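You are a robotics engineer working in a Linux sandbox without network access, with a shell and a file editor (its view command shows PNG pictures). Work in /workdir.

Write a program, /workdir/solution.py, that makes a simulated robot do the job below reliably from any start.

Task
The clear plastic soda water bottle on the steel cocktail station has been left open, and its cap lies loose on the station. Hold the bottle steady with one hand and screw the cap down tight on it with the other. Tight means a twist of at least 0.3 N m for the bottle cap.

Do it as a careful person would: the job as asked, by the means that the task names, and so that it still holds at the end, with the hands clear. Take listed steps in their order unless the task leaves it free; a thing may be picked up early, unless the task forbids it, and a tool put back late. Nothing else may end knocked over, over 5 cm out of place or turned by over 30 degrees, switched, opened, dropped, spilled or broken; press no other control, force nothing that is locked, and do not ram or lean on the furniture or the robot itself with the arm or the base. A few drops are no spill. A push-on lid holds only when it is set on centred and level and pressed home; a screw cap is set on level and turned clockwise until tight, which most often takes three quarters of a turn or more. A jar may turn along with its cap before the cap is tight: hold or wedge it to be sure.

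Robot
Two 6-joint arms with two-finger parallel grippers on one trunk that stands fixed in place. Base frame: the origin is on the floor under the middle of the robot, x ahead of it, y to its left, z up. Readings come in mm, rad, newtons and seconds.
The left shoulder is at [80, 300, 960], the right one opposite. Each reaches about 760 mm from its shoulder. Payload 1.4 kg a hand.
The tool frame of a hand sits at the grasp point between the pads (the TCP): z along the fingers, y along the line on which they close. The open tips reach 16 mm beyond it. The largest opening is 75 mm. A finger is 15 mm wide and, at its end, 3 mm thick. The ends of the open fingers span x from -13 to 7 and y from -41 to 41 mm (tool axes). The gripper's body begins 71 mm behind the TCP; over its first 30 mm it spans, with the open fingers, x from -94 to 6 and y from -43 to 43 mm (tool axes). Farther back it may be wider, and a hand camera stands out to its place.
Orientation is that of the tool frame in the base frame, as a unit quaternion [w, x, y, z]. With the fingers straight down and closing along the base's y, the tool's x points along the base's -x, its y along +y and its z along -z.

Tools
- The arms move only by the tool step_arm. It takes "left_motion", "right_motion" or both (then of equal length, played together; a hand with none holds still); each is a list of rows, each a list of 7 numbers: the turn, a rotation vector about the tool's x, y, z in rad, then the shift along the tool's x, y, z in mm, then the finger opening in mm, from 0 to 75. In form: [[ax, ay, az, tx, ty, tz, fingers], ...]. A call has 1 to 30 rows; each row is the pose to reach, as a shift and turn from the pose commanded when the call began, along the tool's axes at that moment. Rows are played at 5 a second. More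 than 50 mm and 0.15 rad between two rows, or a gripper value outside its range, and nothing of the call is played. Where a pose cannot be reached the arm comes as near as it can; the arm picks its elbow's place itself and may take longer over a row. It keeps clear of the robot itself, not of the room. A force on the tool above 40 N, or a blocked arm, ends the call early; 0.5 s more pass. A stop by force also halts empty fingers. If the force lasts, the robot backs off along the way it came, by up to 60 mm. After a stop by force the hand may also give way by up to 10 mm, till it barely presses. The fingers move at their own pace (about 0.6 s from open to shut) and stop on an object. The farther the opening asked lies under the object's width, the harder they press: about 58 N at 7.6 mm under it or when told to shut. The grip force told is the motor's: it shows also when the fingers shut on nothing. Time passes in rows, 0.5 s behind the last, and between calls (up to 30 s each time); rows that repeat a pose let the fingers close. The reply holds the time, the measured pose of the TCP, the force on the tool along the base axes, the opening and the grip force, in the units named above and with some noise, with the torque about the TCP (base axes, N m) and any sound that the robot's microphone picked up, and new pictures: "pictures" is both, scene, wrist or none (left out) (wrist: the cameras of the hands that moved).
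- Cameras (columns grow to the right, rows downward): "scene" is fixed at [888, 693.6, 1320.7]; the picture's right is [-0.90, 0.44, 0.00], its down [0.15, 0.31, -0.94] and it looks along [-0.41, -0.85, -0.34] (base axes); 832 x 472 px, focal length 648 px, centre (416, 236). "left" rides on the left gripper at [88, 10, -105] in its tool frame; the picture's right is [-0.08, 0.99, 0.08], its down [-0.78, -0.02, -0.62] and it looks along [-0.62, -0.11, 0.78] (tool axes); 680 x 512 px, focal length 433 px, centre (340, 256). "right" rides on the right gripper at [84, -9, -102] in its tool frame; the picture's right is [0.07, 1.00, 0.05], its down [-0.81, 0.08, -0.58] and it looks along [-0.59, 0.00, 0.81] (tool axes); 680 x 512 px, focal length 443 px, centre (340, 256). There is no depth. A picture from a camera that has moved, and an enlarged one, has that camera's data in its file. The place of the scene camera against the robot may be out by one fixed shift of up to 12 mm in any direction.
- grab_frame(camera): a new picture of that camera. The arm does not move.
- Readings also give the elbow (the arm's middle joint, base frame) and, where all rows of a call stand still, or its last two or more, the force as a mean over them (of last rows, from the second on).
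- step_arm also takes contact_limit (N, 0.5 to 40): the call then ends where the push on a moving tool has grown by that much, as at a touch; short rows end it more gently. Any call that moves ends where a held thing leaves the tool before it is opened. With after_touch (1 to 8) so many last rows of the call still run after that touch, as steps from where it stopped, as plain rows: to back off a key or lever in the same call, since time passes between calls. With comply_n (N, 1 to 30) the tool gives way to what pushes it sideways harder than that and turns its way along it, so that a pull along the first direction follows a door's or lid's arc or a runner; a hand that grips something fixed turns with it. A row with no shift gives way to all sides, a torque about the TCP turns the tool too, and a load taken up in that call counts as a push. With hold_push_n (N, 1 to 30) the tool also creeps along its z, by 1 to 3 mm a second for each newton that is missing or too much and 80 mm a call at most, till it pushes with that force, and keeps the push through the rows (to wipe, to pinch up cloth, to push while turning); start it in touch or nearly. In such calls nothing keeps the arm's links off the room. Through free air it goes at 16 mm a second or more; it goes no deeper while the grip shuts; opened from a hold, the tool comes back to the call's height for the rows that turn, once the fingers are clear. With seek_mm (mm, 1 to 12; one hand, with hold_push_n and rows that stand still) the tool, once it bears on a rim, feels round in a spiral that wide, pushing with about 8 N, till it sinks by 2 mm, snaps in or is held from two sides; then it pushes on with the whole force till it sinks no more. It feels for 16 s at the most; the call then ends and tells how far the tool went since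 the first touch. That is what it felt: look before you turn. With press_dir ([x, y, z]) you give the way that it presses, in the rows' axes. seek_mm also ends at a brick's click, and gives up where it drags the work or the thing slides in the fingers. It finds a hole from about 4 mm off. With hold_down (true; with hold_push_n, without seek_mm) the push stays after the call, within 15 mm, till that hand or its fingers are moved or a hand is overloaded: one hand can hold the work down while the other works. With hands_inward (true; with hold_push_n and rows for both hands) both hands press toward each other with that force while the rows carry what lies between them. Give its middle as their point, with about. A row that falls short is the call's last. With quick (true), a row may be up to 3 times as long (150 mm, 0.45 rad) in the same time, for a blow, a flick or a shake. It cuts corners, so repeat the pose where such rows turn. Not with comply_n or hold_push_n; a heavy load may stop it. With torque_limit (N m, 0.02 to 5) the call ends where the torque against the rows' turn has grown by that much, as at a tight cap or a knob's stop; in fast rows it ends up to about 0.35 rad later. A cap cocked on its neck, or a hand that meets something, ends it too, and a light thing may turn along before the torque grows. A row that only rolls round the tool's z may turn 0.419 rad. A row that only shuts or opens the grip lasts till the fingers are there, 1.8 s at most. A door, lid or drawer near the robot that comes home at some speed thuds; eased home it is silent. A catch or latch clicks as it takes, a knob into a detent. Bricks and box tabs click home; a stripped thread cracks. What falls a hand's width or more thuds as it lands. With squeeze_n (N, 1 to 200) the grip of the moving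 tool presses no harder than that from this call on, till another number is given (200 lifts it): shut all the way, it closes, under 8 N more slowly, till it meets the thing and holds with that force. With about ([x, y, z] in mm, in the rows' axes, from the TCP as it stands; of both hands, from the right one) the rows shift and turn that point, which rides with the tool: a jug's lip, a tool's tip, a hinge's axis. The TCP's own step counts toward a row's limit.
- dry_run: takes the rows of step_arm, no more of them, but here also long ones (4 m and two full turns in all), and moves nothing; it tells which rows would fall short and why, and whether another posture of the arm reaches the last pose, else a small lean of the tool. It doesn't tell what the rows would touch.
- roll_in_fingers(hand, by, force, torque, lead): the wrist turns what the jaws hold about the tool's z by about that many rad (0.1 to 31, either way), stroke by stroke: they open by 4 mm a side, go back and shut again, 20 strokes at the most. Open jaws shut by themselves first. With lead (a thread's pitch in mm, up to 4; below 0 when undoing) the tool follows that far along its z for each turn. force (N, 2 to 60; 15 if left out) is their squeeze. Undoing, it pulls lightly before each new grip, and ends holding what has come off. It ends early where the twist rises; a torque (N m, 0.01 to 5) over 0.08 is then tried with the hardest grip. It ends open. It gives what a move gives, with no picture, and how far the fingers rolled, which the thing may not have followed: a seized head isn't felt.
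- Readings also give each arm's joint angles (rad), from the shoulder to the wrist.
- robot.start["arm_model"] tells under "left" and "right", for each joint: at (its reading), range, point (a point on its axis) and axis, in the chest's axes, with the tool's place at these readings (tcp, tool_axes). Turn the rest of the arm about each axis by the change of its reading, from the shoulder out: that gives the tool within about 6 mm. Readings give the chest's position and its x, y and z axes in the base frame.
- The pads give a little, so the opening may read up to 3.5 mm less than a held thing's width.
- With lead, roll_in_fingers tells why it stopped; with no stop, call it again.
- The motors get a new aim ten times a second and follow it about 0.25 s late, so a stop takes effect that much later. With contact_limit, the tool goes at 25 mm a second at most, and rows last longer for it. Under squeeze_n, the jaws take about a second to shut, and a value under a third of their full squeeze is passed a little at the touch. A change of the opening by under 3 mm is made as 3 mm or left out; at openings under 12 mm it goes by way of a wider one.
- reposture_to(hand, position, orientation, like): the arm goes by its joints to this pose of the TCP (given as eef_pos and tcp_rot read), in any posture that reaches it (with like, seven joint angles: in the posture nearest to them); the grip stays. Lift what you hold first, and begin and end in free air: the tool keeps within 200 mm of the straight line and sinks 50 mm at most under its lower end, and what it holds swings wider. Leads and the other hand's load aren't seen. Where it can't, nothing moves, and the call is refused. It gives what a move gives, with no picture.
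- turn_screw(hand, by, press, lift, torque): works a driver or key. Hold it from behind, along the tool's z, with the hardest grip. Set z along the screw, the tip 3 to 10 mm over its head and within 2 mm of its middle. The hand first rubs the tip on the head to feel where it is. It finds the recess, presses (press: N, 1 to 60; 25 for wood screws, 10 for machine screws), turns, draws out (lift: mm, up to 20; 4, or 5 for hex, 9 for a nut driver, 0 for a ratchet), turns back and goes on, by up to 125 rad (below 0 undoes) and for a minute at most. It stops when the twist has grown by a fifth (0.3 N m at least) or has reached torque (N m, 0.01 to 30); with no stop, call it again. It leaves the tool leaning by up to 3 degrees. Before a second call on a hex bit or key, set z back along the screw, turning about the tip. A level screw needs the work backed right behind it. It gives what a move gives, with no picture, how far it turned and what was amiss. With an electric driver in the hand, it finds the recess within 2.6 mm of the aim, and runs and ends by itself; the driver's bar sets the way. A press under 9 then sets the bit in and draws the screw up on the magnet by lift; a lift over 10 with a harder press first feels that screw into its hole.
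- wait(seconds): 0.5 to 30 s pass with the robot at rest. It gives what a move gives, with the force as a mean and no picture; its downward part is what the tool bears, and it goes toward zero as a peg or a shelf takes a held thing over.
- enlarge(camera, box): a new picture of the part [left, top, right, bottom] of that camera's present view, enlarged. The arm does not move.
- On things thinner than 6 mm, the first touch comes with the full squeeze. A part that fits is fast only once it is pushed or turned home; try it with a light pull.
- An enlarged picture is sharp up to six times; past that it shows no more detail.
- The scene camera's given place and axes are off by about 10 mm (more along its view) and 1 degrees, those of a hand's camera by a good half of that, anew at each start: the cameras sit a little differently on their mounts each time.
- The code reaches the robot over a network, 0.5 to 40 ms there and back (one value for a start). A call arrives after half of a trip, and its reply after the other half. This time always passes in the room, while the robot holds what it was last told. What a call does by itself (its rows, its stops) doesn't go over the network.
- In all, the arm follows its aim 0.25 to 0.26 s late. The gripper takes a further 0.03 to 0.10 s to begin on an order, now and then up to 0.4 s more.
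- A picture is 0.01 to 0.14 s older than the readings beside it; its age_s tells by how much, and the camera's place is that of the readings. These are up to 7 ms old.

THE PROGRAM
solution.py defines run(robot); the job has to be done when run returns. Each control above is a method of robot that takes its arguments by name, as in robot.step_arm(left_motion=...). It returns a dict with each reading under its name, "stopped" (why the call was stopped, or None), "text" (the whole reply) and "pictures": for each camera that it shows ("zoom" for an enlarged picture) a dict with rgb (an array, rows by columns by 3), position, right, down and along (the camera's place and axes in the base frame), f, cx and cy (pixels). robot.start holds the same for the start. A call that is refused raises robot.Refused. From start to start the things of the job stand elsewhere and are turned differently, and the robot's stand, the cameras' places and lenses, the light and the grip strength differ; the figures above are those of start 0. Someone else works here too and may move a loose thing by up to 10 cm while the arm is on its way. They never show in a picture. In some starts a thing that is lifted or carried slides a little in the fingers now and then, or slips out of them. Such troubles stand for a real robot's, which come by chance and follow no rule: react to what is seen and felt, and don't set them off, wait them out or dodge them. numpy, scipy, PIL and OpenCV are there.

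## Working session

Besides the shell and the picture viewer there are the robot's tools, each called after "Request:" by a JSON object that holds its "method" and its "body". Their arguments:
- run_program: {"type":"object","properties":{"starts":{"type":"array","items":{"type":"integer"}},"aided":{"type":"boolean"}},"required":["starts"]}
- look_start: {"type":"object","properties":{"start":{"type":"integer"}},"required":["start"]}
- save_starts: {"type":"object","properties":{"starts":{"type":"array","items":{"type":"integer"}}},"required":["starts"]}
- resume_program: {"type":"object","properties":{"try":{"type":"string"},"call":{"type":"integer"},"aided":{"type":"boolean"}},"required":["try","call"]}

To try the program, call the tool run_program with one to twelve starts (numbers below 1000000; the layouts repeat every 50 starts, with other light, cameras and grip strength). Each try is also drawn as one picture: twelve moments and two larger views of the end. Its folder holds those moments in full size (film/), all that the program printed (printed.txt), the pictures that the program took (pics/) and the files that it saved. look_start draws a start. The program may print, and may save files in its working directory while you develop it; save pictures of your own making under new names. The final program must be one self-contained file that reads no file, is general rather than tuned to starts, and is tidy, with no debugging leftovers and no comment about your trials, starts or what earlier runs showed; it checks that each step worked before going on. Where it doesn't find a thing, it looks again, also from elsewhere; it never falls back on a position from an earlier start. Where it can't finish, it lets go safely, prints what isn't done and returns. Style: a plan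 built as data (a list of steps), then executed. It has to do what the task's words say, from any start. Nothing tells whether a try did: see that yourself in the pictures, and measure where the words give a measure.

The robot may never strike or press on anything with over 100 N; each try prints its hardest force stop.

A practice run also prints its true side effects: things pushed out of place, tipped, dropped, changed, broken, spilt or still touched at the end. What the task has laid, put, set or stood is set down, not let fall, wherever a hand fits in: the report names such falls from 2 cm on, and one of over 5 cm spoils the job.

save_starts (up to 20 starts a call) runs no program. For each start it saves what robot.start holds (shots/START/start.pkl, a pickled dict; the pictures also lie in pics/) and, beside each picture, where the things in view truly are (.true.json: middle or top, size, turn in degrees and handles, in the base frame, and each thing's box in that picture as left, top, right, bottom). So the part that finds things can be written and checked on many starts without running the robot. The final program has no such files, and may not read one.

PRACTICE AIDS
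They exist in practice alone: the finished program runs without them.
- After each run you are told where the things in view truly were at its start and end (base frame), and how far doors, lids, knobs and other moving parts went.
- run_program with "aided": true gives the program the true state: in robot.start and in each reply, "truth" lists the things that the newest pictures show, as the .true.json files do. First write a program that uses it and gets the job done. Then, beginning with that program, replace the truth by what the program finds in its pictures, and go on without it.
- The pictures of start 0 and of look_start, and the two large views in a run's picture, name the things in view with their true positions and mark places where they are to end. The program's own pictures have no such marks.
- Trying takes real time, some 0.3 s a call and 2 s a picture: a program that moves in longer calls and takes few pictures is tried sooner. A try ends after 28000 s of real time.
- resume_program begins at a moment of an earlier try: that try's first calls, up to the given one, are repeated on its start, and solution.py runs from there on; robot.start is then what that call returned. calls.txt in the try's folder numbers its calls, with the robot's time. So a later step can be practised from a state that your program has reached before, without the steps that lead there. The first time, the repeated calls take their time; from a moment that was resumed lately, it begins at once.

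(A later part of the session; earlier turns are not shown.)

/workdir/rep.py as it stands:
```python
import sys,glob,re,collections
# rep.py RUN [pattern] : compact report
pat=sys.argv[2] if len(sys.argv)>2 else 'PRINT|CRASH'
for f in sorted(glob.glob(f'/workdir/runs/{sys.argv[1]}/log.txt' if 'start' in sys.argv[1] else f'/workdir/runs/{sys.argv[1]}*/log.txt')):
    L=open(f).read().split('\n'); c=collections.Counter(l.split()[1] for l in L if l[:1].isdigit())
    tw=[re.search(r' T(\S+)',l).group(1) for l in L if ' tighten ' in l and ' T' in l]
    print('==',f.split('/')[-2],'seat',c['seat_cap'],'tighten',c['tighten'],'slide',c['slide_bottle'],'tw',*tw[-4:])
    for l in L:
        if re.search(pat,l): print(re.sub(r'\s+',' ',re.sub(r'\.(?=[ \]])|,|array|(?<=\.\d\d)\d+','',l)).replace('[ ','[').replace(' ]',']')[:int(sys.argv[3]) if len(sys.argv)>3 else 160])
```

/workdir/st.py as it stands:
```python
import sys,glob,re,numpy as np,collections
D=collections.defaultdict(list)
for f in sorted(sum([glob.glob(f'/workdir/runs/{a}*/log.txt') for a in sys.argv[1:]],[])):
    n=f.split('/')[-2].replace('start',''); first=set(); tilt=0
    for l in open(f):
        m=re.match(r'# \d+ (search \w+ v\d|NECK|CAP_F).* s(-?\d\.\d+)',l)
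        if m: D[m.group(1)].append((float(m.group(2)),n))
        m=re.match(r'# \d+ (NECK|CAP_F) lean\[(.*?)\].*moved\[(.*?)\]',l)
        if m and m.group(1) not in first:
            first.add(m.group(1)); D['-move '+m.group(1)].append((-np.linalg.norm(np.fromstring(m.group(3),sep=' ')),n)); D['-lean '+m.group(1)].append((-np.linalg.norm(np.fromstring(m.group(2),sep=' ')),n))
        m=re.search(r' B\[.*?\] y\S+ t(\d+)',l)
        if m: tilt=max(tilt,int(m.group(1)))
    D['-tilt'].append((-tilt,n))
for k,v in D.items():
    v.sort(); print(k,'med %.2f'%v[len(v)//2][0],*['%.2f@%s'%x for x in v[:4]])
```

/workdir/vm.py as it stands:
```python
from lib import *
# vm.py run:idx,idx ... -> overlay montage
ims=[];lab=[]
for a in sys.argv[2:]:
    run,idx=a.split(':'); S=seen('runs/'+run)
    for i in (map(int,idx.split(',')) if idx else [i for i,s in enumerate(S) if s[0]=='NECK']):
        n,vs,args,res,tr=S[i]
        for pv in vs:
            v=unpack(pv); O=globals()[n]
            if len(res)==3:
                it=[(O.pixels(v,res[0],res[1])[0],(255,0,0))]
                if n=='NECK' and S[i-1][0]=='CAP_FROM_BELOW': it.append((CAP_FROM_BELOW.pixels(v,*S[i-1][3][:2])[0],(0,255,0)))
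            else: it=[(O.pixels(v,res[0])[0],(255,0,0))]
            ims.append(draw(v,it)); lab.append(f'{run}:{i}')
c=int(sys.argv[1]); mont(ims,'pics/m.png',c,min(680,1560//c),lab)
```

```bash
cd /workdir && cp -r src dev/src_023; python3 st.py 023; python3 rep.py 023 'CRASH' | cut -c8-100;  python3 rep.py 023_start213 'NECK|CAP_F|PRINT' 100 | head -36
```

```text
search BOTTLE v4 med 0.44 0.35@023_207 0.35@023_210 0.36@023_220 0.36@023_224
search STILL_WATER v4 med 0.40 0.23@023_212 0.26@023_215 0.34@023_210 0.34@023_213
search BOTTLE v1 med 0.56 0.43@023_210 0.45@023_222 0.48@023_226 0.50@023_213
search CAP v4 med 0.44 0.31@023_224 0.37@023_212 0.39@023_210 0.40@023_219
search CAP v1 med 0.75 0.68@023_226 0.69@023_222 0.69@023_222 0.70@023_220
CAP_F med 0.64 0.37@023_219 0.45@023_219 0.48@023_222 0.51@023_224
-move CAP_F med -3.89 -9.80@023_219 -5.47@023_222 -5.33@023_205 -4.85@023_210
-lean CAP_F med -0.91 -4.74@023_219 -1.28@023_226 -1.08@023_207 -1.08@023_205
NECK med 0.65 0.50@023_220 0.51@023_207 0.51@023_212 0.52@023_219
-move NECK med -9.40 -20.67@023_212 -13.53@023_224 -11.75@023_222 -11.60@023_225
-lean NECK med -1.12 -2.06@023_224 -1.56@023_215 -1.50@023_219 -1.36@023_220
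-tilt med 0.00 0.00@023_205 0.00@023_207 0.00@023_210 0.00@023_212
start205 seat 2 tighten 42 slide 15 tw 0.47/-0.34 0.56/-0.41 0.66/-0.44 0.04/-0.07
start207 seat 2 tighten 46 slide 14 tw 0.42/-0.39 0.62/-0.44 0.63/-0.47 0.0/-0.08
start210 seat 2 tighten 43 slide 14 tw 0.56/-0.47 0.5/-0.51 0.5/-0.64 0.22/-0.21
start212 seat 2 tighten 41 slide 16 tw 0.6/-0.48 0.6/-0.48 0.63/-0.51 0.05/-0.07
start213 seat 21 tighten 39 slide 12 tw 0.06/-0.15 0.51/-0.41 0.64/-0.48 0.16/-0.18
start215 seat 4 tighten 41 slide 14 tw 0.55/-0.45 0.56/-0.45 0.61/-0.54 0.07/-0.09
start219 seat 4 tighten 42 slide 14 tw 0.48/-0.44 0.57/-0.51 0.72/-0.54 0.0/-0.07
start220 seat 8 tighten 42 slide 13 tw 0.56/-0.47 0.58/-0.42 0.88/-0.85 0.17/-0.17
start222 seat 2 tighten 43 slide 13 tw 0.56/-0.46 0.59/-0.45 0.65/-0.58 0.07/-0.1
start224 seat 2 tighten 41 slide 13 tw 0.57/-0.48 0.57/-0.45 0.87/-0.7 0.06/-0.1
start225 seat 2 tighten 42 slide 13 tw 0.56/-0.5 0.6/-0.48 0.63/-0.54 0.08/-0.08
start226 seat 2 tighten 41 slide 22 tw 0.5/-0.43 0.54/-0.45 0.59/-0.53 0.1/-0.04
== 023_start213 seat 21 tighten 39 slide 12 tw 0.06/-0.15 0.51/-0.41 0.64/-0.48 0.16/-0.18
# 10 CAP_F lean[0.1 -0.9] s0.67 moved[-3.3 2 0.5]
# 11 NECK lean[-0.4 -0.3] s0.62 moved[-6.5 7.2 4.8] rel[-2.9 5.4 -18.3]
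# 12 CAP_F lean[0.1 -1.2] s0.58 moved[3.1 -1.3 1.3]
# 13 NECK lean[-0.4 0.1] s0.65 moved[0.9 1.4 -0.7] rel[-1.9 3 -13.3]
# 14 NECK lean[-1.3 0.9] s0.73 moved[-0 1.4 1.4] rel[-0.5 1.4 -3.9]
# 15 NECK lean[-1.5 1] s0.68 moved[-0.5 0.5 1.3] rel[-1.1 0.7 -4.2]
# 16 NECK lean[-2 0.7] s0.65 moved[-0.4 0.1 0.8] rel[-0.6 0.3 -5]
# 17 NECK lean[-1.8 1.1] s0.70 moved[0.2 -0.5 -0.6] rel[-2.3 0.9 -2]
# 18 NECK lean[-2.3 1.2] s0.67 moved[0 -0.4 -0.2] rel[-2.6 1.1 -1.5]
# 19 NECK lean[-2.2 1.1] s0.69 moved[-0.2 -0.6 -0.2] rel[-2.4 1 -1.4]
# 20 NECK lean[-2.5 1.3] s0.67 moved[-0.1 -0.4 -0.1] rel[-2.6 0.7 -1.6]
# 21 NECK lean[-2.3 1.2] s0.66 moved[-1 -1.4 0.4] rel[-2.5 1.1 -0.9]
# 22 NECK lean[-2.5 1.2] s0.65 moved[-0.4 -0.1 0.5] rel[-2.7 1.2 -1.4]
# 23 NECK lean[-2.8 1] s0.63 moved[-0.2 0 0.4] rel[-3 1.2 -1.6]
# 24 NECK lean[-2.9 1.3] s0.66 moved[-0 0.2 0.2] rel[-3.1 1.5 -1.7]
# 25 NECK lean[-2.8 1.1] s0.65 moved[-0.5 0 0.8] rel[-2.6 0.9 -1.3]
# 26 NECK lean[-2.9 1.5] s0.64 moved[-0.3 0.3 0.7] rel[-2.6 0.9 -1.3]
# 27 NECK lean[-3 1.6] s0.63 moved[-0.2 0.2 0.5] rel[-2.9 1 -1.5]
# 28 NECK lean[-3.2 1.6] s0.62 moved[-0.2 0.1 0.3] rel[-3 1.1 -1.6]
# 29 NECK lean[-2.7 1.4] s0.64 moved[-0.1 0.1 0.3] rel[-2.5 0.7 -1.6]
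# 30 NECK lean[-2.7 1.5] s0.63 moved[-0 -0.2 -0.1] rel[-2.7 0.6 -1.6]
# 31 NECK lean[-2.8 1.7] s0.59 moved[0.1 -0 -0.2] rel[-2.3 0.8 -1.5]
# 32 NECK lean[-2.6 1.5] s0.61 moved[0.2 -0.1 -0.3] rel[-2.3 0.6 -1.3]
# PRINT Could not set the cap on the neck: the cap stays on the rim of the neck.
# 33 CAP_F lean[-0.1 1.2] s0.62 moved[-2.9 1.2 -1.1]
# 34 NECK lean[-0.4 0.3] s0.62 moved[-7.5 8 5.1] rel[-4.4 6.4 -16.5]
# 35 CAP_F lean[1.2 1] s0.57 moved[3.9 -1.7 2.3]
# 36 NECK lean[-0.8 0.4] s0.65 moved[-0.1 1 0.7] rel[-4 3.5 -15.3]
# 37 NECK lean[-1.5 1.1] s0.68 moved[-0.7 -0.9 0.2] rel[-1.9 -0.1 -4.5]
# 38 NECK lean[-0.9 1] s0.68 moved[0.2 0.2 -0] rel[-0.3 -0.6 -7]
# 39 NECK lean[-1 0.4] s0.73 moved[0.3 -1 -1.4] rel[-0.8 -0.5 -2.2]
# 40 NECK lean[-0.9 0.2] s0.66 moved[0.5 -0.5 -1.2] rel[-1.4 -0.4 -2]
# PRINT The cap is screwed on tight.
```

```bash
cd /workdir && python3 vm.py 3 023_start213:11,13,18,36 023_start219:9,11; python3 rep.py 023_start219 'NECK|CAP_F' 100 | head -7; grep ' seat_cap ' runs/023_start213/log.txt | sed 's/  */ /g' | cut -c1-90 | head -12
```

```text
== 023_start219 seat 4 tighten 42 slide 14 tw 0.48/-0.44 0.57/-0.51 0.72/-0.54 0.0/-0.07
# 8 CAP_F lean[4.5 -1.5] s0.45 moved[-8.9 4 -0.9]
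# 9 NECK lean[-1.5 0.1] s0.52 moved[2.8 2.1 -4.1] rel[11.4 -1.7 -25.8]
# 10 CAP_F lean[1 -0] s0.37 moved[-2.2 0.9 -1.6]
# 11 NECK lean[-1.2 1.1] s0.63 moved[1.7 2.6 0.2] rel[3.8 1.2 -8.3]
# 12 NECK lean[-2.3 1] s0.71 moved[-0.3 0.3 0.8] rel[-0.6 0.8 -4.7]
# 13 NECK lean[-2.6 1.1] s0.70 moved[0.4 -0.7 -1] rel[-1.5 1 1.4]
82 seat_cap l t133 p[ 622. -44. 1028.] e[ 2.3 -0.6 12.4] r[-1.3 -1.8 0. ] o34.3 rel[ 2.5 -
84 seat_cap l t134 p[ 622. -44. 1028.] e[ 2.2 -0.7 12.6] r[-1.2 -1.8 -0. ] o34.3 rel[ 2.6 
86 seat_cap l t136 p[ 622. -45. 1028.] e[ 2. -1. 12.8] r[-1.1 -1.7 -0.1] o34.3 rel[ 2.1 -1
88 seat_cap l t137 p[ 622. -45. 1028.] e[ 2.4 -0.9 13.4] r[-1.4 -1.9 -0.1] o34.3 rel[ 2.5 
90 seat_cap l t138 p[ 621. -46. 1028.] e[ 1.5 -2.3 13.5] r[-1.4 -1.9 -0.3] o34.3 rel[ 1.4 
92 seat_cap l t140 p[ 621. -47. 1029.] e[ 2.1 -2.7 14.5] r[-1.4 -2. -0.3] o34.3 rel[ 2.3 -
94 seat_cap l t141 p[ 621. -47. 1029.] e[ 2.6 -2.7 14.8] r[-1.4 -2. -0.3] o34.3 rel[ 2.7 -
96 seat_cap l t142 p[ 621. -47. 1029.] e[ 3.2 -2.6 15.1] r[-1.4 -2.1 -0.3] o34.3 rel[ 3.1 
98 seat_cap l t144 p[ 620. -46. 1029.] e[ 2.6 -2. 15.5] r[-1.4 -2.1 -0.3] o34.3 rel[ 2.1 -
100 seat_cap l t145 p[ 619. -46. 1029.] e[ 2.9 -1.5 15.7] r[-1.5 -2.2 -0.2] o34.3 rel[ 2.3
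102 seat_cap l t146 p[ 619. -46. 1029.] e[ 3.4 -1.4 16. ] r[-1.5 -2.2 -0.2] o34.3 rel[ 2.6
104 seat_cap l t147 p[ 619. -46. 1029.] e[ 4. -1.2 16.3] r[-1.5 -2.2 -0.2] o34.3 rel[ 2.9 
```

View /workdir/pics/m.png

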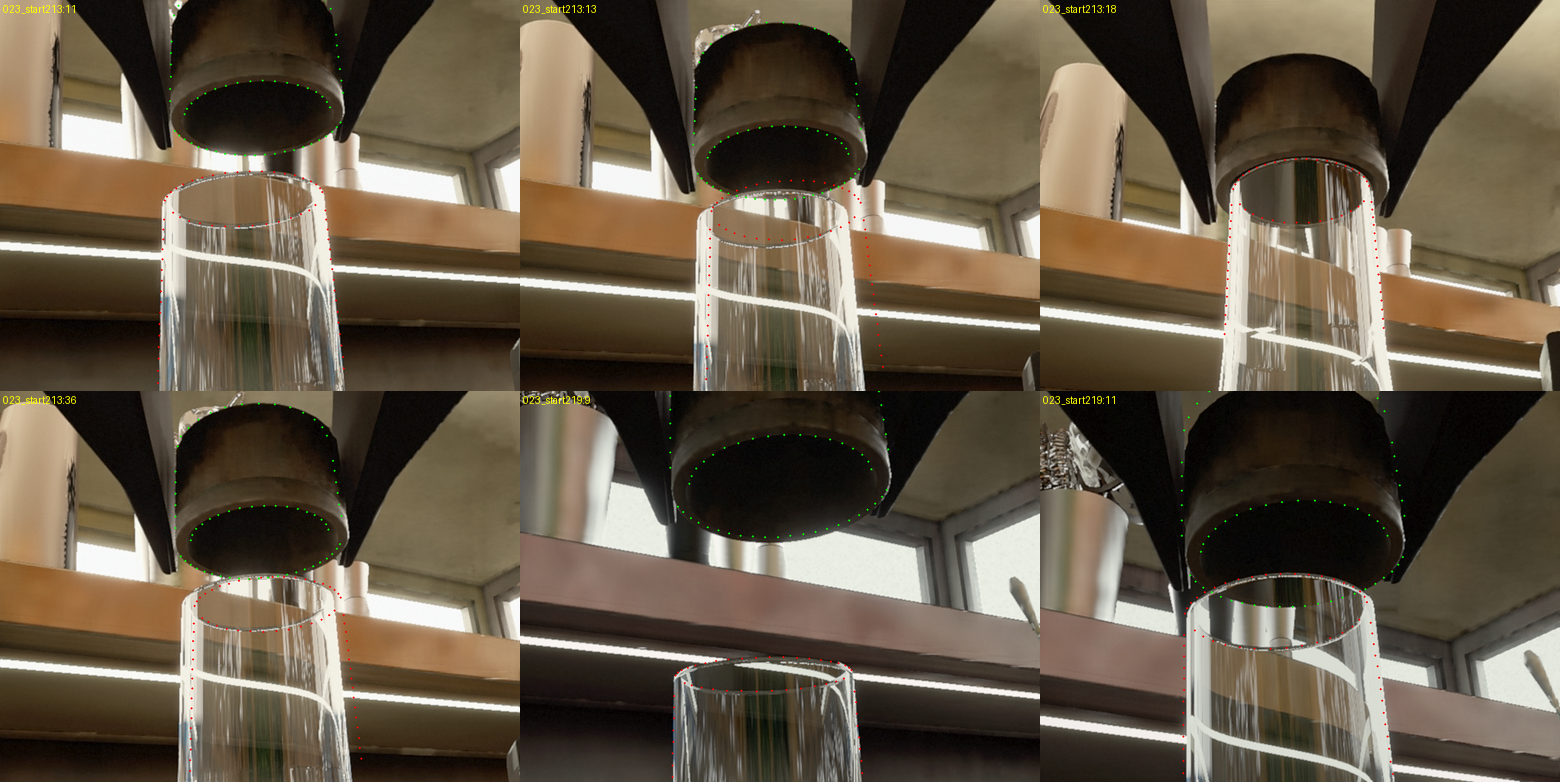

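```bash
cd /workdir && ls && wc -l src/*.py && cat src/a_geometry.py src/b_camera.py
```

```text
A.pkl
B.pkl
an1.py
an2.py
an3.py
an4.py
an5.py
an6.py
an7.py
cmp.py
dev
ed.py
kin.py
lib.py
m1.py
mk.sh
mont.py
pics
prep.py
reach.py
rep.py
runs
shots
solution.py
src
st.py
start0
summ.py
t1.py
t10.py
t11.py
t12.py
t13.py
t14.py
t15.py
t2.py
t3.py
t4.py
t5.py
t6.py
t7.py
t8.py
t9.py
tw.py
vm.py
  190 src/a_geometry.py
  142 src/b_camera.py
  128 src/c_shapes.py
  181 src/d_hand.py
  577 src/e_job.py
 1218 total
"""Screw the loose cap onto the open soda water bottle.

The right hand holds the bottle where it stands. The left hand takes the cap from the side, sets
it on the neck under its own camera, and turns it clockwise, stroke by stroke, until both wrists
feel that it is tight. Lengths are in mm; headings and tilts are in degrees.
"""
from dataclasses import dataclass
from itertools import cycle
from typing import Callable

import cv2
import numpy as np
from scipy.ndimage import gaussian_filter1d, map_coordinates, maximum_filter
from scipy.optimize import least_squares, minimize
from scipy.spatial.distance import cdist
from scipy.spatial.transform import Rotation

UP = np.array([0.0, 0.0, 1.0])

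# The things (mm). Widths are as the fingers read them.
BOTTLE_HEIGHT, BOTTLE_WIDTH = 235.0, 53.0
CAP_HEIGHT, CAP_WIDTH = 22.0, 35.0
NEIGHBOUR_HEIGHT = 186.0
SEAT_DEPTH = 15.0

# How they are handled (mm, degrees, N, N m).
HOLD_HEIGHT, HOLD_TILT, HOLD_SQUEEZE = 115.0, 85.0, 30.0
CAP_OPENING, CAP_TILT, CAP_SQUEEZE = 58.0, 80.0, 35.0
STEEP_TILTS = [36, 42, 46, 50, 56, 65]
STROKE, STROKE_STEP, HANDS_APART, CLEAR_VIEW = 45.0, 7.5, 61.0, 76.0
SNUG, TIGHT = 0.4, 0.55
RETRIES = 7

# The hand (tool frame): the outline of an open finger as its camera sees it, and sections
# through a finger as (z, x of its back, thickness).
OPEN = 75.0
FINGER = np.array([[-39.7, 37.5, -32.0], [-7.1, 37.5, 15.0], [5.5, 37.5, 15.0],
                   [6.0, 40.2, 15.0], [6.2, 44.7, -11.7], [6.4, 59.6, -48.0]])
FINGER_SECTIONS = [(16, -8, 3), (0, -24, 5), (-16, -42, 9), (-32, -62, 16), (-48, -94, 25),
                   (-66, -94, 25)]

# The joints (rad): how far each trails its command, how much more the shoulder does on a
# stretched arm, and over what way that lag turns round.
FRICTION = np.array([0.004, 0.005, 0.005, 0.003, 0.003, 0.003])
SHOULDER_FRICTION = np.array([0, 0.009, 0, 0, 0, 0])
REVERSAL = 0.0015

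# Seeing: the faintest edge that counts in full, the score at which a thing counts as seen, and
# two sets of places for the left hand to look from as (x, y, z, heading, tilt).
FAINT = 0.012
SEEN = 0.28
LOOKOUTS = [(310, 270, 1020, -14, 15), (325, 290, 1065, -39, 33), (365, 145, 1005, -13, 36),
            (370, 130, 1065, -32, 26)]
OTHER_LOOKOUTS = [(390, 330, 1040, 5, 33), (385, 220, 1050, -48, 38), (380, 70, 1050, -5, 36),
                  (380, 200, 1000, -20, 40)]
REST = (330, 270, 1040, -10, 45)


# ---------------------------------------------------------------- geometry

def turn(vector):
    return Rotation.from_rotvec(np.asarray(vector, float)).as_matrix()


def turn_vector(matrix):
    return Rotation.from_matrix(matrix).as_rotvec()


def yaw(degrees):
    return turn(np.radians(degrees) * UP)


def attitude(heading, tilt):
    """Tool axes with the fingers closing level; tilt 0 points down, tilt 90 ahead."""
    return yaw(heading) @ turn([0, -np.radians(tilt), 0]) @ np.diag([-1.0, 1.0, -1.0])


def ahead(heading):
    return yaw(heading)[:, 0]


def bearing(vector):
    return np.degrees(np.arctan2(vector[1], vector[0]))


def unit(vectors):
    return vectors / (np.linalg.norm(vectors, axis=-1, keepdims=True) + 1e-9)


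def flat_distance(a, b):
    return np.linalg.norm((np.asarray(a) - b)[..., :2], axis=-1)


def grid(*axes):
    return np.stack(np.meshgrid(*axes, indexing="ij"), -1).astype(float)


def span(half, step):
    return np.arange(-half, half + step / 2, step)


def peaks(score, points, count):
    """The highest local maxima of score on a grid of points."""
    scores = np.array([score(layer) for layer in points])
    tops = scores == maximum_filter(scores, 5)
    return points[tops][np.argsort(-scores[tops])[:count]]


def climb(score, start, step):
    """The nearest maximum of score, and its value."""
    start = np.asarray(start, float)
    simplex = np.vstack([start, start + step * np.eye(len(start))])
    best = minimize(lambda x: -score(x), start, method="Nelder-Mead",
                    options={"initial_simplex": simplex, "xatol": 0.03, "fatol": 1e-4})
    return best.x, -best.fun


@dataclass
class Pose:
    place: np.ndarray
    axes: np.ndarray

    def __matmul__(self, other):
        return Pose(self.place + self.axes @ other.place, self.axes @ other.axes)

    def __add__(self, shift):
        return Pose(self.place + shift, self.axes)

    def heading(self):
        return bearing(self.axes[:, 1]) - 90

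    def tilt(self):
        return np.degrees(np.arccos(-self.axes[2, 2]))

    def inverse(self):
        return Pose(-self.place @ self.axes, self.axes.T)

    def way_to(self, other, mm, rad):
        """Poses on the straight way to another one, at most mm and rad apart."""
        shift, twist = other.place - self.place, turn_vector(other.axes @ self.axes.T)
        count = int(max(np.linalg.norm(shift) / mm, np.linalg.norm(twist) / rad)) + 1
        return [Pose(self.place + t * shift, turn(t * twist) @ self.axes)
                for t in np.arange(1, count + 1) / count]


class Chain:
    """The kinematics of one arm, from the robot's own description of it."""

    def __init__(self, start, side):
        model, chest = start["arm_model"][side], np.array(start["chest position"])
        self.joints = [i for i, axis in enumerate(model["axis"]) if any(axis)]
        self.rest, self.limits, points, axes = (
            np.array(model[key], float)[self.joints] for key in ("at", "range", "point", "axis"))
        self.points, self.axes = points + chest, unit(axes)
        self.tcp = np.array(model["tcp"]) + chest
        self.tool = Rotation.from_matrix(np.array(model["tool_axes"]).T).as_matrix()
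        upper, lower = unit(np.diff(self.points[1:4], axis=0))
        self.limits[2, 0] = self.rest[2] - np.arccos(upper @ lower)
        self.limits += [0.08, -0.08]

    def frames(self, angles):
        """TCP, tool axes, and every joint's point and axis."""
        rotation, shift, points, axes = np.eye(3), np.zeros(3), [], []
        steps = turn(self.axes * (angles - self.rest)[:, None])
        for point, axis, step in zip(self.points, self.axes, steps):
            points.append(rotation @ point + shift)
            axes.append(rotation @ axis)
            shift = shift + rotation @ (point - step @ point)
            rotation = rotation @ step
        return rotation @ self.tcp + shift, rotation @ self.tool, np.array(points), np.array(axes)

    def pose(self, angles):
        return Pose(*self.frames(angles)[:2])

    def toward(self, pose, angles, damping):
        """A step of the joints toward a pose, and how far (mm) the tool is from it."""
        tcp, tool, points, axes = self.frames(angles)
        error = np.r_[pose.place - tcp, 300 * turn_vector(pose.axes @ tool.T)]
        jacobian = np.vstack([np.cross(axes, tcp - points).T, 300 * axes.T])
        step = np.linalg.solve(jacobian.T @ jacobian + damping ** 2 * np.eye(6), jacobian.T @ error)
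        return step, np.linalg.norm(error)

    def solve(self, pose, angles):
        """The joint angles nearest to a pose, and how far (mm) they miss it."""
        for _ in range(40):
            step, miss = self.toward(pose, angles, 7)
            if miss < 0.05:
                break
            angles = np.clip(angles + step * min(1, 0.3 / np.abs(step).max()), *self.limits.T)
        return angles, miss


# ---------------------------------------------------------------- cameras

class View:
    """A picture with the place of its camera and the pixels that the own hand hides."""

    def __init__(self, picture, position, axes):
        self.rgb = picture["rgb"]
        self.focal = picture["f"]
        self.centre = np.array([picture["cx"], picture["cy"]]) - 0.5
        self.position, self.axes = position, axes
        self.free = np.ones(self.rgb.shape[:2], np.float32)
        self.tone = np.log(self.rgb.astype(np.float32) + 25)
        self.cache = {}

    def carried(self, tool):
        """This view, taken from the tool frame into the base frame."""
        self.position, self.axes = tool.place + tool.axes @ self.position, tool.axes @ self.axes
        return self

    def project(self, points):
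        local = (points - self.position) @ self.axes
        return self.centre + self.focal * local[..., :2] / np.maximum(local[..., 2:], 1.0)

    def rays(self, pixels):
        xy = (pixels - self.centre) / self.focal
        return unit(np.concatenate([xy, np.ones_like(xy[..., :1])], -1) @ self.axes.T)

    def slopes(self):
        smooth = cv2.GaussianBlur(self.tone, (0, 0), 1.0)
        return cv2.Sobel(smooth, -1, 1, 0) / 8, cv2.Sobel(smooth, -1, 0, 1) / 8

    def edges(self, spread):
        """Crisp edges as cosine and sine of twice their angle, evened out in contrast."""
        if spread not in self.cache:
            du, dv = self.slopes()
            uu, vv, uv = (du * du).mean(2), (dv * dv).mean(2), (du * dv).mean(2)
            disc = cv2.getStructuringElement(cv2.MORPH_ELLIPSE, (7, 7))
            crest = cv2.morphologyEx(np.sqrt(uu + vv), cv2.MORPH_TOPHAT, disc) ** 2
            weight = self.free * crest / (cv2.dilate(crest, disc) + FAINT ** 2) / (uu + vv + 1e-9)
            weight *= np.hypot(1, 1.3 * spread)
            self.cache[spread] = [cv2.GaussianBlur(field * weight, (0, 0), spread)
                                  for field in (uu - vv, 2 * uv)]
        return self.cache[spread]

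    def edge_along(self, pixels, way, spread):
        """Near 1 where an edge runs this way through the pixels, near -1 where one runs across."""
        cosine, sine = (sample(field, pixels) for field in self.edges(spread))
        u, v = way[..., 0], way[..., 1]
        return cosine * (v * v - u * u) - 2 * sine * u * v

    def lines(self):
        """Rays to both ends of the straight edges in the picture."""
        grey = cv2.normalize(self.tone.mean(2), None, 0, 255, cv2.NORM_MINMAX).astype(np.uint8)
        found = cv2.createLineSegmentDetector(scale=0.6, quant=1.2).detect(grey)[0]
        ends = np.zeros((0, 2, 2)) if found is None else found.reshape(-1, 2, 2).astype(float)
        ends = ends[np.linalg.norm(ends[:, 0] - ends[:, 1], axis=1) > 25]
        return self.rays(ends[sample(self.free, ends.mean(1)) > 0.5])


def sample(image, pixels):
    return map_coordinates(image, [pixels[..., 1], pixels[..., 0]], order=1)


def picture_axes(picture):
    return Rotation.from_matrix(np.column_stack(
        [picture["right"], picture["down"], picture["along"]])).as_matrix()


def finger_outline():
    """Points along the edges of both open fingers (tool frame)."""
    parts = zip(FINGER[:-1], FINGER[1:], (30, 8, 4, 16, 24))
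    side = np.vstack([a + (b - a) * (np.arange(n)[:, None] + 0.5) / n for a, b, n in parts])
    return np.vstack([side, side * [1, -1, 1]])


def hand_mask(view, opening):
    """1 where a view in the tool frame looks past the fingers and the gripper's body."""
    mask = np.ones(view.rgb.shape[:2], np.uint8)
    finger = np.vstack([[-66, 37.5, -70], FINGER, [6, 61, -62], [-60, 61, -70]])
    finger = finger + [0, (opening - OPEN) / 2, 0]
    body = np.array([[-8, -60, -69], [-8, 60, -69], [20, 60, -100], [20, -60, -100]])
    for corners in (finger, finger * [1, -1, 1], body):
        polygon = [np.round(view.project(corners)).astype(np.int32)]
        cv2.fillPoly(mask, polygon, 0)
        cv2.polylines(mask, polygon, True, 0, int(view.focal / 65))
    return mask.astype(np.float32)


def camera_shift(views):
    """How far a hand camera sits from its stated place, told by its open fingers."""
    strength = np.sqrt(np.median([np.hypot(*v.slopes()).mean(2) for v in views], 0))
    outline = finger_outline()

    def fit(shift, image):
        return sample(image, views[0].project(outline - shift[..., None, :])).mean(-1)

    strength -= strength.mean()
    shifts = grid(span(16, 1), span(16, 1), span(28, 2)).reshape(-1, 3) @ views[0].axes.T
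    coarse = shifts[fit(shifts, cv2.GaussianBlur(strength, (0, 0), 2)).argmax()]
    return climb(lambda shift: fit(shift, strength), coarse, 1.0)[0]


def wrist_offsets(chain, views, readings):
    """The errors of the wrist's joint readings, of the camera's axes, and the room's heading.

    They are chosen so that the straight edges seen run upright, along or across the room.
    """
    lines = [view.lines() for view in views]
    counts = [len(found) for found in lines]
    lines = np.concatenate(lines)
    planes = np.cross(lines[:, 0], lines[:, 1])
    lengths = np.minimum(np.linalg.norm(planes, axis=1), 0.4)
    planes, middles = unit(planes), unit(lines.sum(1))

    def offsets(x):
        return np.radians(np.r_[0, 0, 0, x[:3]])

    def misfits(x):
        tools = np.array([chain.pose(angles + offsets(x)).axes for angles in readings])
        to_room = np.repeat(yaw(x[6]).T @ tools @ turn(np.radians(x[3:6])), counts, axis=0)
        across = np.einsum("nij,nj->ni", to_room, planes)
        along = np.einsum("nij,nj->ni", to_room, middles)
        return np.degrees(across / np.sqrt(1.001 - along ** 2))

    doubt = np.array([6, 6, 6, 0.4, 0.4, 0.4, 1e3])
    rows, tries = np.arange(len(lines)), []
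    for heading in (-30, 0, 30):
        x = np.r_[np.zeros(6), heading]
        for slack in np.geomspace(8, 0.5, 24):
            misfit = misfits(x)
            way = np.abs(misfit).argmin(1)
            error = misfit[rows, way]
            trust = lengths / (1 + (error / slack) ** 2) ** 2
            jacobian = np.array([misfits(x + 0.01 * e)[rows, way] - error for e in np.eye(7)]) * 100
            weighted = jacobian * trust / 0.4 ** 2
            x -= np.linalg.solve(weighted @ jacobian.T + np.diag(doubt ** -2),
                                 weighted @ error + x / doubt ** 2)
        tries.append((trust.sum(), x))
    x = max(tries, key=lambda t: t[0])[1]
    return offsets(x), turn(np.radians(x[3:6])), x[6]
```

```bash
cd /workdir && cat src/c_shapes.py src/d_hand.py
```

```text
# ---------------------------------------------------------------- finding things

class Outline:
    """The edges by which a round, standing thing shows in a picture.

    Walls are (radius, height, radius, height, points); rims are (radius, height, side, points)
    with side 1 for the half that faces the camera and -1 for the far half.
    """

    def __init__(self, walls, rims):
        rows = []
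        for r0, h0, r1, h1, count in walls:
            for t in (np.arange(count) + 0.5) / count:
                rows += [(r0 + t * (r1 - r0), h0 + t * (h1 - h0), (r1 - r0) / (h1 - h0), side, 0)
                         for side in (1, -1)]
        for radius, height, side, count in rims:
            rows += [(radius, height, 0, 0, angle + (side > 0) * np.pi)
                     for angle in np.linspace(-1.5, 1.5, count + 2)[1:-1]]
        self.radius, self.height, self.slope, self.side, self.angle = np.array(rows).T

    def pixels(self, view, feet, axes=np.eye(3)):
        """Where the edges of things standing at feet fall in a view, and which way they run."""
        offset = ((feet - view.position) @ axes)[..., None, :]
        touch = (self.slope * (offset[..., 2] + self.height) - self.radius) / np.maximum(
            np.hypot(offset[..., 0], offset[..., 1]), 1.0)
        angle = (np.arctan2(offset[..., 1], offset[..., 0]) + self.angle
                 + self.side * np.arccos(np.clip(touch, -1, 1)))
        out = np.stack([np.cos(angle), np.sin(angle), 0 * angle], -1)
        points = out * self.radius[:, None] + UP * self.height[:, None]
        along = np.where(self.side[:, None] != 0, out * self.slope[:, None] + UP,
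                         out[..., [1, 0, 2]] * [-1, 1, 0])
        pixels, further = (view.project(feet[..., None, :] + (points + step * along) @ axes.T)
                           for step in (0, 0.1))
        return pixels, unit(further - pixels)

    def score(self, views, feet, spread, axes=np.eye(3)):
        """How well things standing at feet agree with the views: 1 at best, 0 by chance."""
        match = seen = 0
        for view in views:
            pixels, way = self.pixels(view, feet, axes)
            match += view.edge_along(pixels, way, spread).mean(-1)
            seen += sample(view.free, pixels).mean(-1)
        return match / np.maximum(seen, 0.6 * len(views))

    def fine_score(self, view, feet, axes):
        return self.score([view], feet, 1.5, axes)

    def search(self, views, middle, reach, step=5.0):
        """The best place for the foot within reach (x, y, z) of middle, and its score."""
        def refine(foot):
            for spread in (3.0, 1.5):
                foot, score = climb(lambda x: self.score(views, x, spread), foot, spread)
            return foot, score - max(abs(foot[2] - middle[2]) - reach[2], 0) / 100

        feet = middle + grid(*(span(half, step) for half in reach))
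        likeliest = peaks(lambda layer: self.score(views, layer, 3.0), feet, 6)
        return max(map(refine, likeliest), key=lambda found: found[1])

    def measure(self, view, guess, aside, deep):
        """The pose of a thing in an enlarged view, and its score. It may lean a little."""
        def sight(place):
            return np.vstack([view.axes.T[:2], unit(place - view.position)])

        def leaning(lean):
            return turn(np.radians([*lean, 0])) @ guess.axes

        def polish(rough, roll):
            def pose(x):
                return foot + x[:3] * [1, 1, 5 if deep else 0] @ axes, leaning(lean + 3 * x[3:])

            axes = sight(rough)
            lean, middle = roll * unit(axes[2, :2]), (guess.place - rough) @ axes[2]
            feet = rough + grid(span(2.4, 0.2), span(1.4, 0.2), middle + span(deep, 1)) @ axes
            foot, = peaks(lambda layer: self.fine_score(view, layer, leaning(lean)), feet, 1)
            x, score = climb(lambda x: self.fine_score(view, *pose(x)), np.zeros(5), 0.2)
            return Pose(*pose(x)), score

        around = grid(span(aside, 0.7), span(aside, 0.7), span(deep, 4)) @ sight(guess.place)
        likeliest = peaks(lambda layer: self.score([view], layer, 6.0, guess.axes),
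                          guess.place + around, 1 + aside // 6)
        return max((polish(rough, roll) for rough in likeliest for roll in (0, -1.5, 1.5)),
                   key=lambda found: found[1])


class ClearOutline(Outline):
    """Clear plastic is full of bright streaks, so of its upright edges only the outermost count."""

    def fine_score(self, view, feet, axes):
        pixels, way = self.pixels(view, feet, axes)
        score = view.edge_along(pixels, way, 1.5).mean(-1)
        for side in (1, -1):
            wall, along = (array[..., self.side == side, :][..., ::2, :] for array in (pixels, way))
            outward = side * along[..., ::-1] * [1, -1]
            beyond = [view.edge_along(wall + away * outward, along, 1.5).mean(-1)
                      for away in range(5, 24, 3)]
            score -= np.mean(self.side == side) * np.maximum(np.max(beyond, 0) - 0.15, 0)
        return score


CAP = Outline([(16.3, 2, 16.3, 20, 6)], [(16, 0, 1, 7), (15.8, 21.8, 1, 7), (15.8, 21.8, -1, 7)])
CAP_FROM_BELOW = Outline([(16.3, 2, 16.3, 18, 6)],
                         [(16.2, 0, -1, 22), (13.6, 0, 1, 18), (16, 21.6, 1, 14)])
NECK = ClearOutline([(13.6, -28, 13.2, -2, 16)], [(13.1, 0, 1, 20), (12.6, 0, -1, 14)])
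BOTTLE = Outline([(27.7, 5, 27.7, 155, 10), (26.5, 160, 17, 175, 4), (14.3, 186, 13.2, 232, 6)],
                 [(27, 1, 1, 6), (27, 99, 1, 3), (27, 99, -1, 3), (13, 235, 1, 3)])
STILL_WATER = Outline([(30, 5, 30, 120, 10), (28, 128, 18, 137, 3), (13.5, 148, 13.5, 162, 2),
                       (16.4, 164, 16.4, 183, 4)],
                      [(29, 1, 1, 5), (29.5, 106, 1, 3), (16, 163, 1, 3), (16, 184, -1, 3)])


def front_edge(views, bottle, room_heading):
    """The heading that points into the station, and a point where its bright top ends."""
    depths, found = np.arange(15.0, 240.0), []
    for heading in room_heading + np.array([-90, 0, 90]):
        if abs(heading) < 80:
            strips = bottle + grid(-depths, span(240, 10), [0])[:, :, 0] @ yaw(heading).T
            rise = seen = 0
            for view in views:
                inner, outer = (view.project(strips + side * ahead(heading)) for side in (5, -5))
                tone = view.tone.mean(2)
                free = sample(view.free, inner) * sample(view.free, outer)
                rise += (free * np.clip(sample(tone, inner) - sample(tone, outer), -1, 1)).sum(1)
                seen += free.sum(1)
            rise = gaussian_filter1d(rise / np.maximum(seen, 40), 2)
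            found.append((rise.max(), heading, bottle - depths[rise.argmax()] * ahead(heading)))
    return max(found)[1:]


# ---------------------------------------------------------------- hands

class Setback(Exception):
    """A step did not have the result that it should have."""


class Hand:
    """An arm with its gripper and camera. Its poses are corrected for the joints' errors."""

    def __init__(self, robot, side, readings):
        self.robot, self.side, self.readings = robot, side, readings
        self.chain = Chain(robot.start, side)
        self.offsets, self.shift = np.zeros(6), np.zeros(3)
        self.lens_shift, self.lens_turn = np.zeros(3), np.eye(3)
        self.lens = self.tool_view(robot.start["pictures"][side]).position
        self.command = self.goal = self.read_pose()
        self.opening = OPEN
        self.ways, self.sag = np.zeros(6), np.zeros(6)

    def read(self, name):
        return np.array(self.readings[f"{self.side}_{name}"], float)

    def read_angles(self):
        return self.read("joint angles")[self.chain.joints]

    def read_pose(self):
        return Pose(self.read("eef_pos"),
                    Rotation.from_quat(np.roll(self.read("tcp_rot"), -1)).as_matrix())

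    def pose(self):
        """Where the tool is."""
        angles = self.read_angles()
        pose = self.chain.pose(angles + self.offsets)
        return pose + (self.read("eef_pos") - self.chain.pose(angles).place + self.shift)

    def angles_for(self, pose):
        """The joint readings at which the tool has a pose, and how far they miss it."""
        angles, miss = self.chain.solve(pose + -self.shift, self.read_angles() + self.offsets)
        return angles - self.offsets, miss

    def reaches(self, pose, spare=6.0, bend=0.45):
        """Whether a pose is within reach, with the wrist bent enough not to lock."""
        outward = unit(pose.place - self.chain.points[1])
        angles, miss = self.angles_for(pose + spare * outward)
        return miss < 1.0 and np.sin(angles[4]) > bend

    def heading_to(self, place):
        return bearing(place - self.chain.points[0])

    def hull(self, pose, opening):
        """Points on the fingers, and points on the gripper's body and the camera."""
        fingers = [(x, side * (opening / 2 + y), z) for z, back, thick in FINGER_SECTIONS
                   for x in np.linspace(back, 6, 5) for y in (0, thick) for side in (1, -1)]
        body = grid(span(50, 25) - 44, span(45, 30), [-71, -88, -106]).reshape(-1, 3)
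        ball = unit(grid(*[span(1, 1)] * 3).reshape(-1, 3))
        rest = np.vstack([body, [-44, 0, -135] + 32 * ball, [-44, 0, -180] + 40 * ball,
                          self.lens + 22 * ball, self.lens + [5, 0, -20] + 22 * ball])
        return [pose.place + np.array(points) @ pose.axes.T for points in (fingers, rest)]

    # Seeing

    def picture(self):
        return self.robot.grab_frame(camera=self.side)["pictures"][self.side]

    def tool_view(self, picture):
        camera = self.read_pose().inverse() @ Pose(picture["position"], picture_axes(picture))
        return View(picture, camera.place + self.lens_shift, self.lens_turn @ camera.axes)

    def look(self):
        view = self.tool_view(self.picture())
        view.free = hand_mask(view, self.read("opening"))
        return view.carried(self.pose())

    def look_closely(self, point):
        """An enlarged view around a point near the fingertips."""
        middle = self.blank.project((self.pose().inverse() @ Pose(point, np.eye(3))).place)
        half = np.array(self.blank.free.shape[::-1]) // 4
        middle = np.clip(middle, half, 3 * half).astype(int)
        reply = self.robot.enlarge(camera=self.side, box=np.r_[middle - half, middle + half].tolist())
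        return self.tool_view(reply["pictures"]["zoom"]).carried(self.pose())

    def calibrate(self, lookouts):
        """Learn the errors of camera and wrist; gives the views taken and the room's heading."""
        views = [self.tool_view(self.robot.start["pictures"][self.side])]
        angles = [self.read_angles()]
        self.move(self.goal + -40 * ahead(0), speed=80)
        for pose in lookouts:
            self.move(pose)
            views.append(self.tool_view(self.picture()))
            angles.append(self.read_angles())
        self.lens_shift = camera_shift(views)
        for view in views:
            view.position = view.position + self.lens_shift
            view.free = hand_mask(view, OPEN)
        self.blank, self.lens = views[0], views[0].position
        self.offsets, self.lens_turn, room_heading = wrist_offsets(self.chain, views, angles)
        poses = [self.chain.pose(q + self.offsets) for q in angles]
        self.shift = self.chain.pose(angles[0]).place - poses[0].place
        self.goal = self.pose()
        for view in views:
            view.axes = self.lens_turn @ view.axes
        return [v.carried(pose + self.shift) for v, pose in zip(views[1:], poses[1:])], room_heading

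    # Moving

    def play(self, commands, **options):
        """Send poses as rows, and come to rest on the last."""
        commands = [between for a, b in zip([self.command] + commands, commands)
                    for between in a.way_to(b, 48, 0.14)]
        for first in range(0, len(commands), 29):
            batch, origin = commands[first:first + 29], self.command.inverse()
            rows = [np.r_[turn_vector(row.axes), row.place, self.opening].tolist()
                    for row in (origin @ command for command in batch + batch[-1:])]
            reply = self.robot.step_arm(**{f"{self.side}_motion": rows}, **options)
            self.readings.update(reply)
            self.command = batch[-1]
            if reply["stopped"] or any("out of reach" in key for key in reply):
                self.start_afresh()
                raise Setback(f"the {self.side} arm stopped: {reply['stopped'] or 'out of reach'}")

    def start_afresh(self):
        """After a stop the command is not known, so the arm is told to be where it is."""
        self.command, self.goal, self.sag = self.read_pose(), self.pose(), np.zeros(6)
        position, orientation, like = (self.read(name).tolist()
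                                       for name in ("eef_pos", "tcp_rot", "joint angles"))
        self.readings.update(self.robot.reposture_to(hand=self.side, position=position,
                                                     orientation=orientation, like=like))

    def lead(self, angles):
        """The command that brings the soft, sticking joints to these angles."""
        stretch = flat_distance(self.chain.pose(angles).place, self.chain.points[0])
        friction = FRICTION + SHOULDER_FRICTION * max(stretch - 350, 0) / 300
        return self.chain.pose(angles + self.sag + friction * self.ways)

    def move(self, *poses, speed=150.0):
        """Go through poses on straight lines."""
        if max(self.angles_for(pose)[1] for pose in poses) > 10:
            raise Setback(f"the {self.side} hand does not reach there")
        commands, before = [], self.angles_for(self.goal)[0]
        for pose in poses:
            for between in self.goal.way_to(pose, speed / 5, 0.09):
                angles = self.angles_for(between)[0]
                self.ways = np.clip(self.ways + (angles - before) / REVERSAL, -1, 1)
                self.sag *= np.exp(-np.abs(angles - before).max() / 0.3)
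                commands.append(self.lead(angles))
                before = angles
            self.goal = pose
        self.play(commands)

    def correct(self, wanted):
        """Work off the joints' distance from a pose in the moves that follow."""
        angles = self.read_angles() + self.offsets
        wanted = wanted + (self.chain.pose(angles).place - self.pose().place)
        error = self.chain.toward(wanted, angles, 50)[0]
        ways = np.clip(self.ways + error / REVERSAL, -1, 1)
        self.sag = np.clip(self.sag + 0.6 * (error - (ways - self.ways) * REVERSAL), -0.015, 0.015)
        self.ways = ways

    def settle(self, pose, speed=60.0, within=1.5):
        """Go to a pose and correct until the tool is really there."""
        self.move(pose, speed=speed)
        for _ in range(7):
            if np.linalg.norm(self.pose().place - pose.place) < within:
                return
            self.correct(pose)
            self.move(pose)
        if np.linalg.norm(self.pose().place - pose.place) > within + 6:
            raise Setback(f"the {self.side} hand does not get to its place")

    def open(self, opening):
        self.opening = opening
        self.play([self.command] * 2)

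    def shut(self, squeeze):
        self.opening = 0.0
        self.play([self.command] * 3, squeeze_n=squeeze)

    def holds(self, width):
        return self.opening == 0 and abs(self.read("opening") - width) < 7
```

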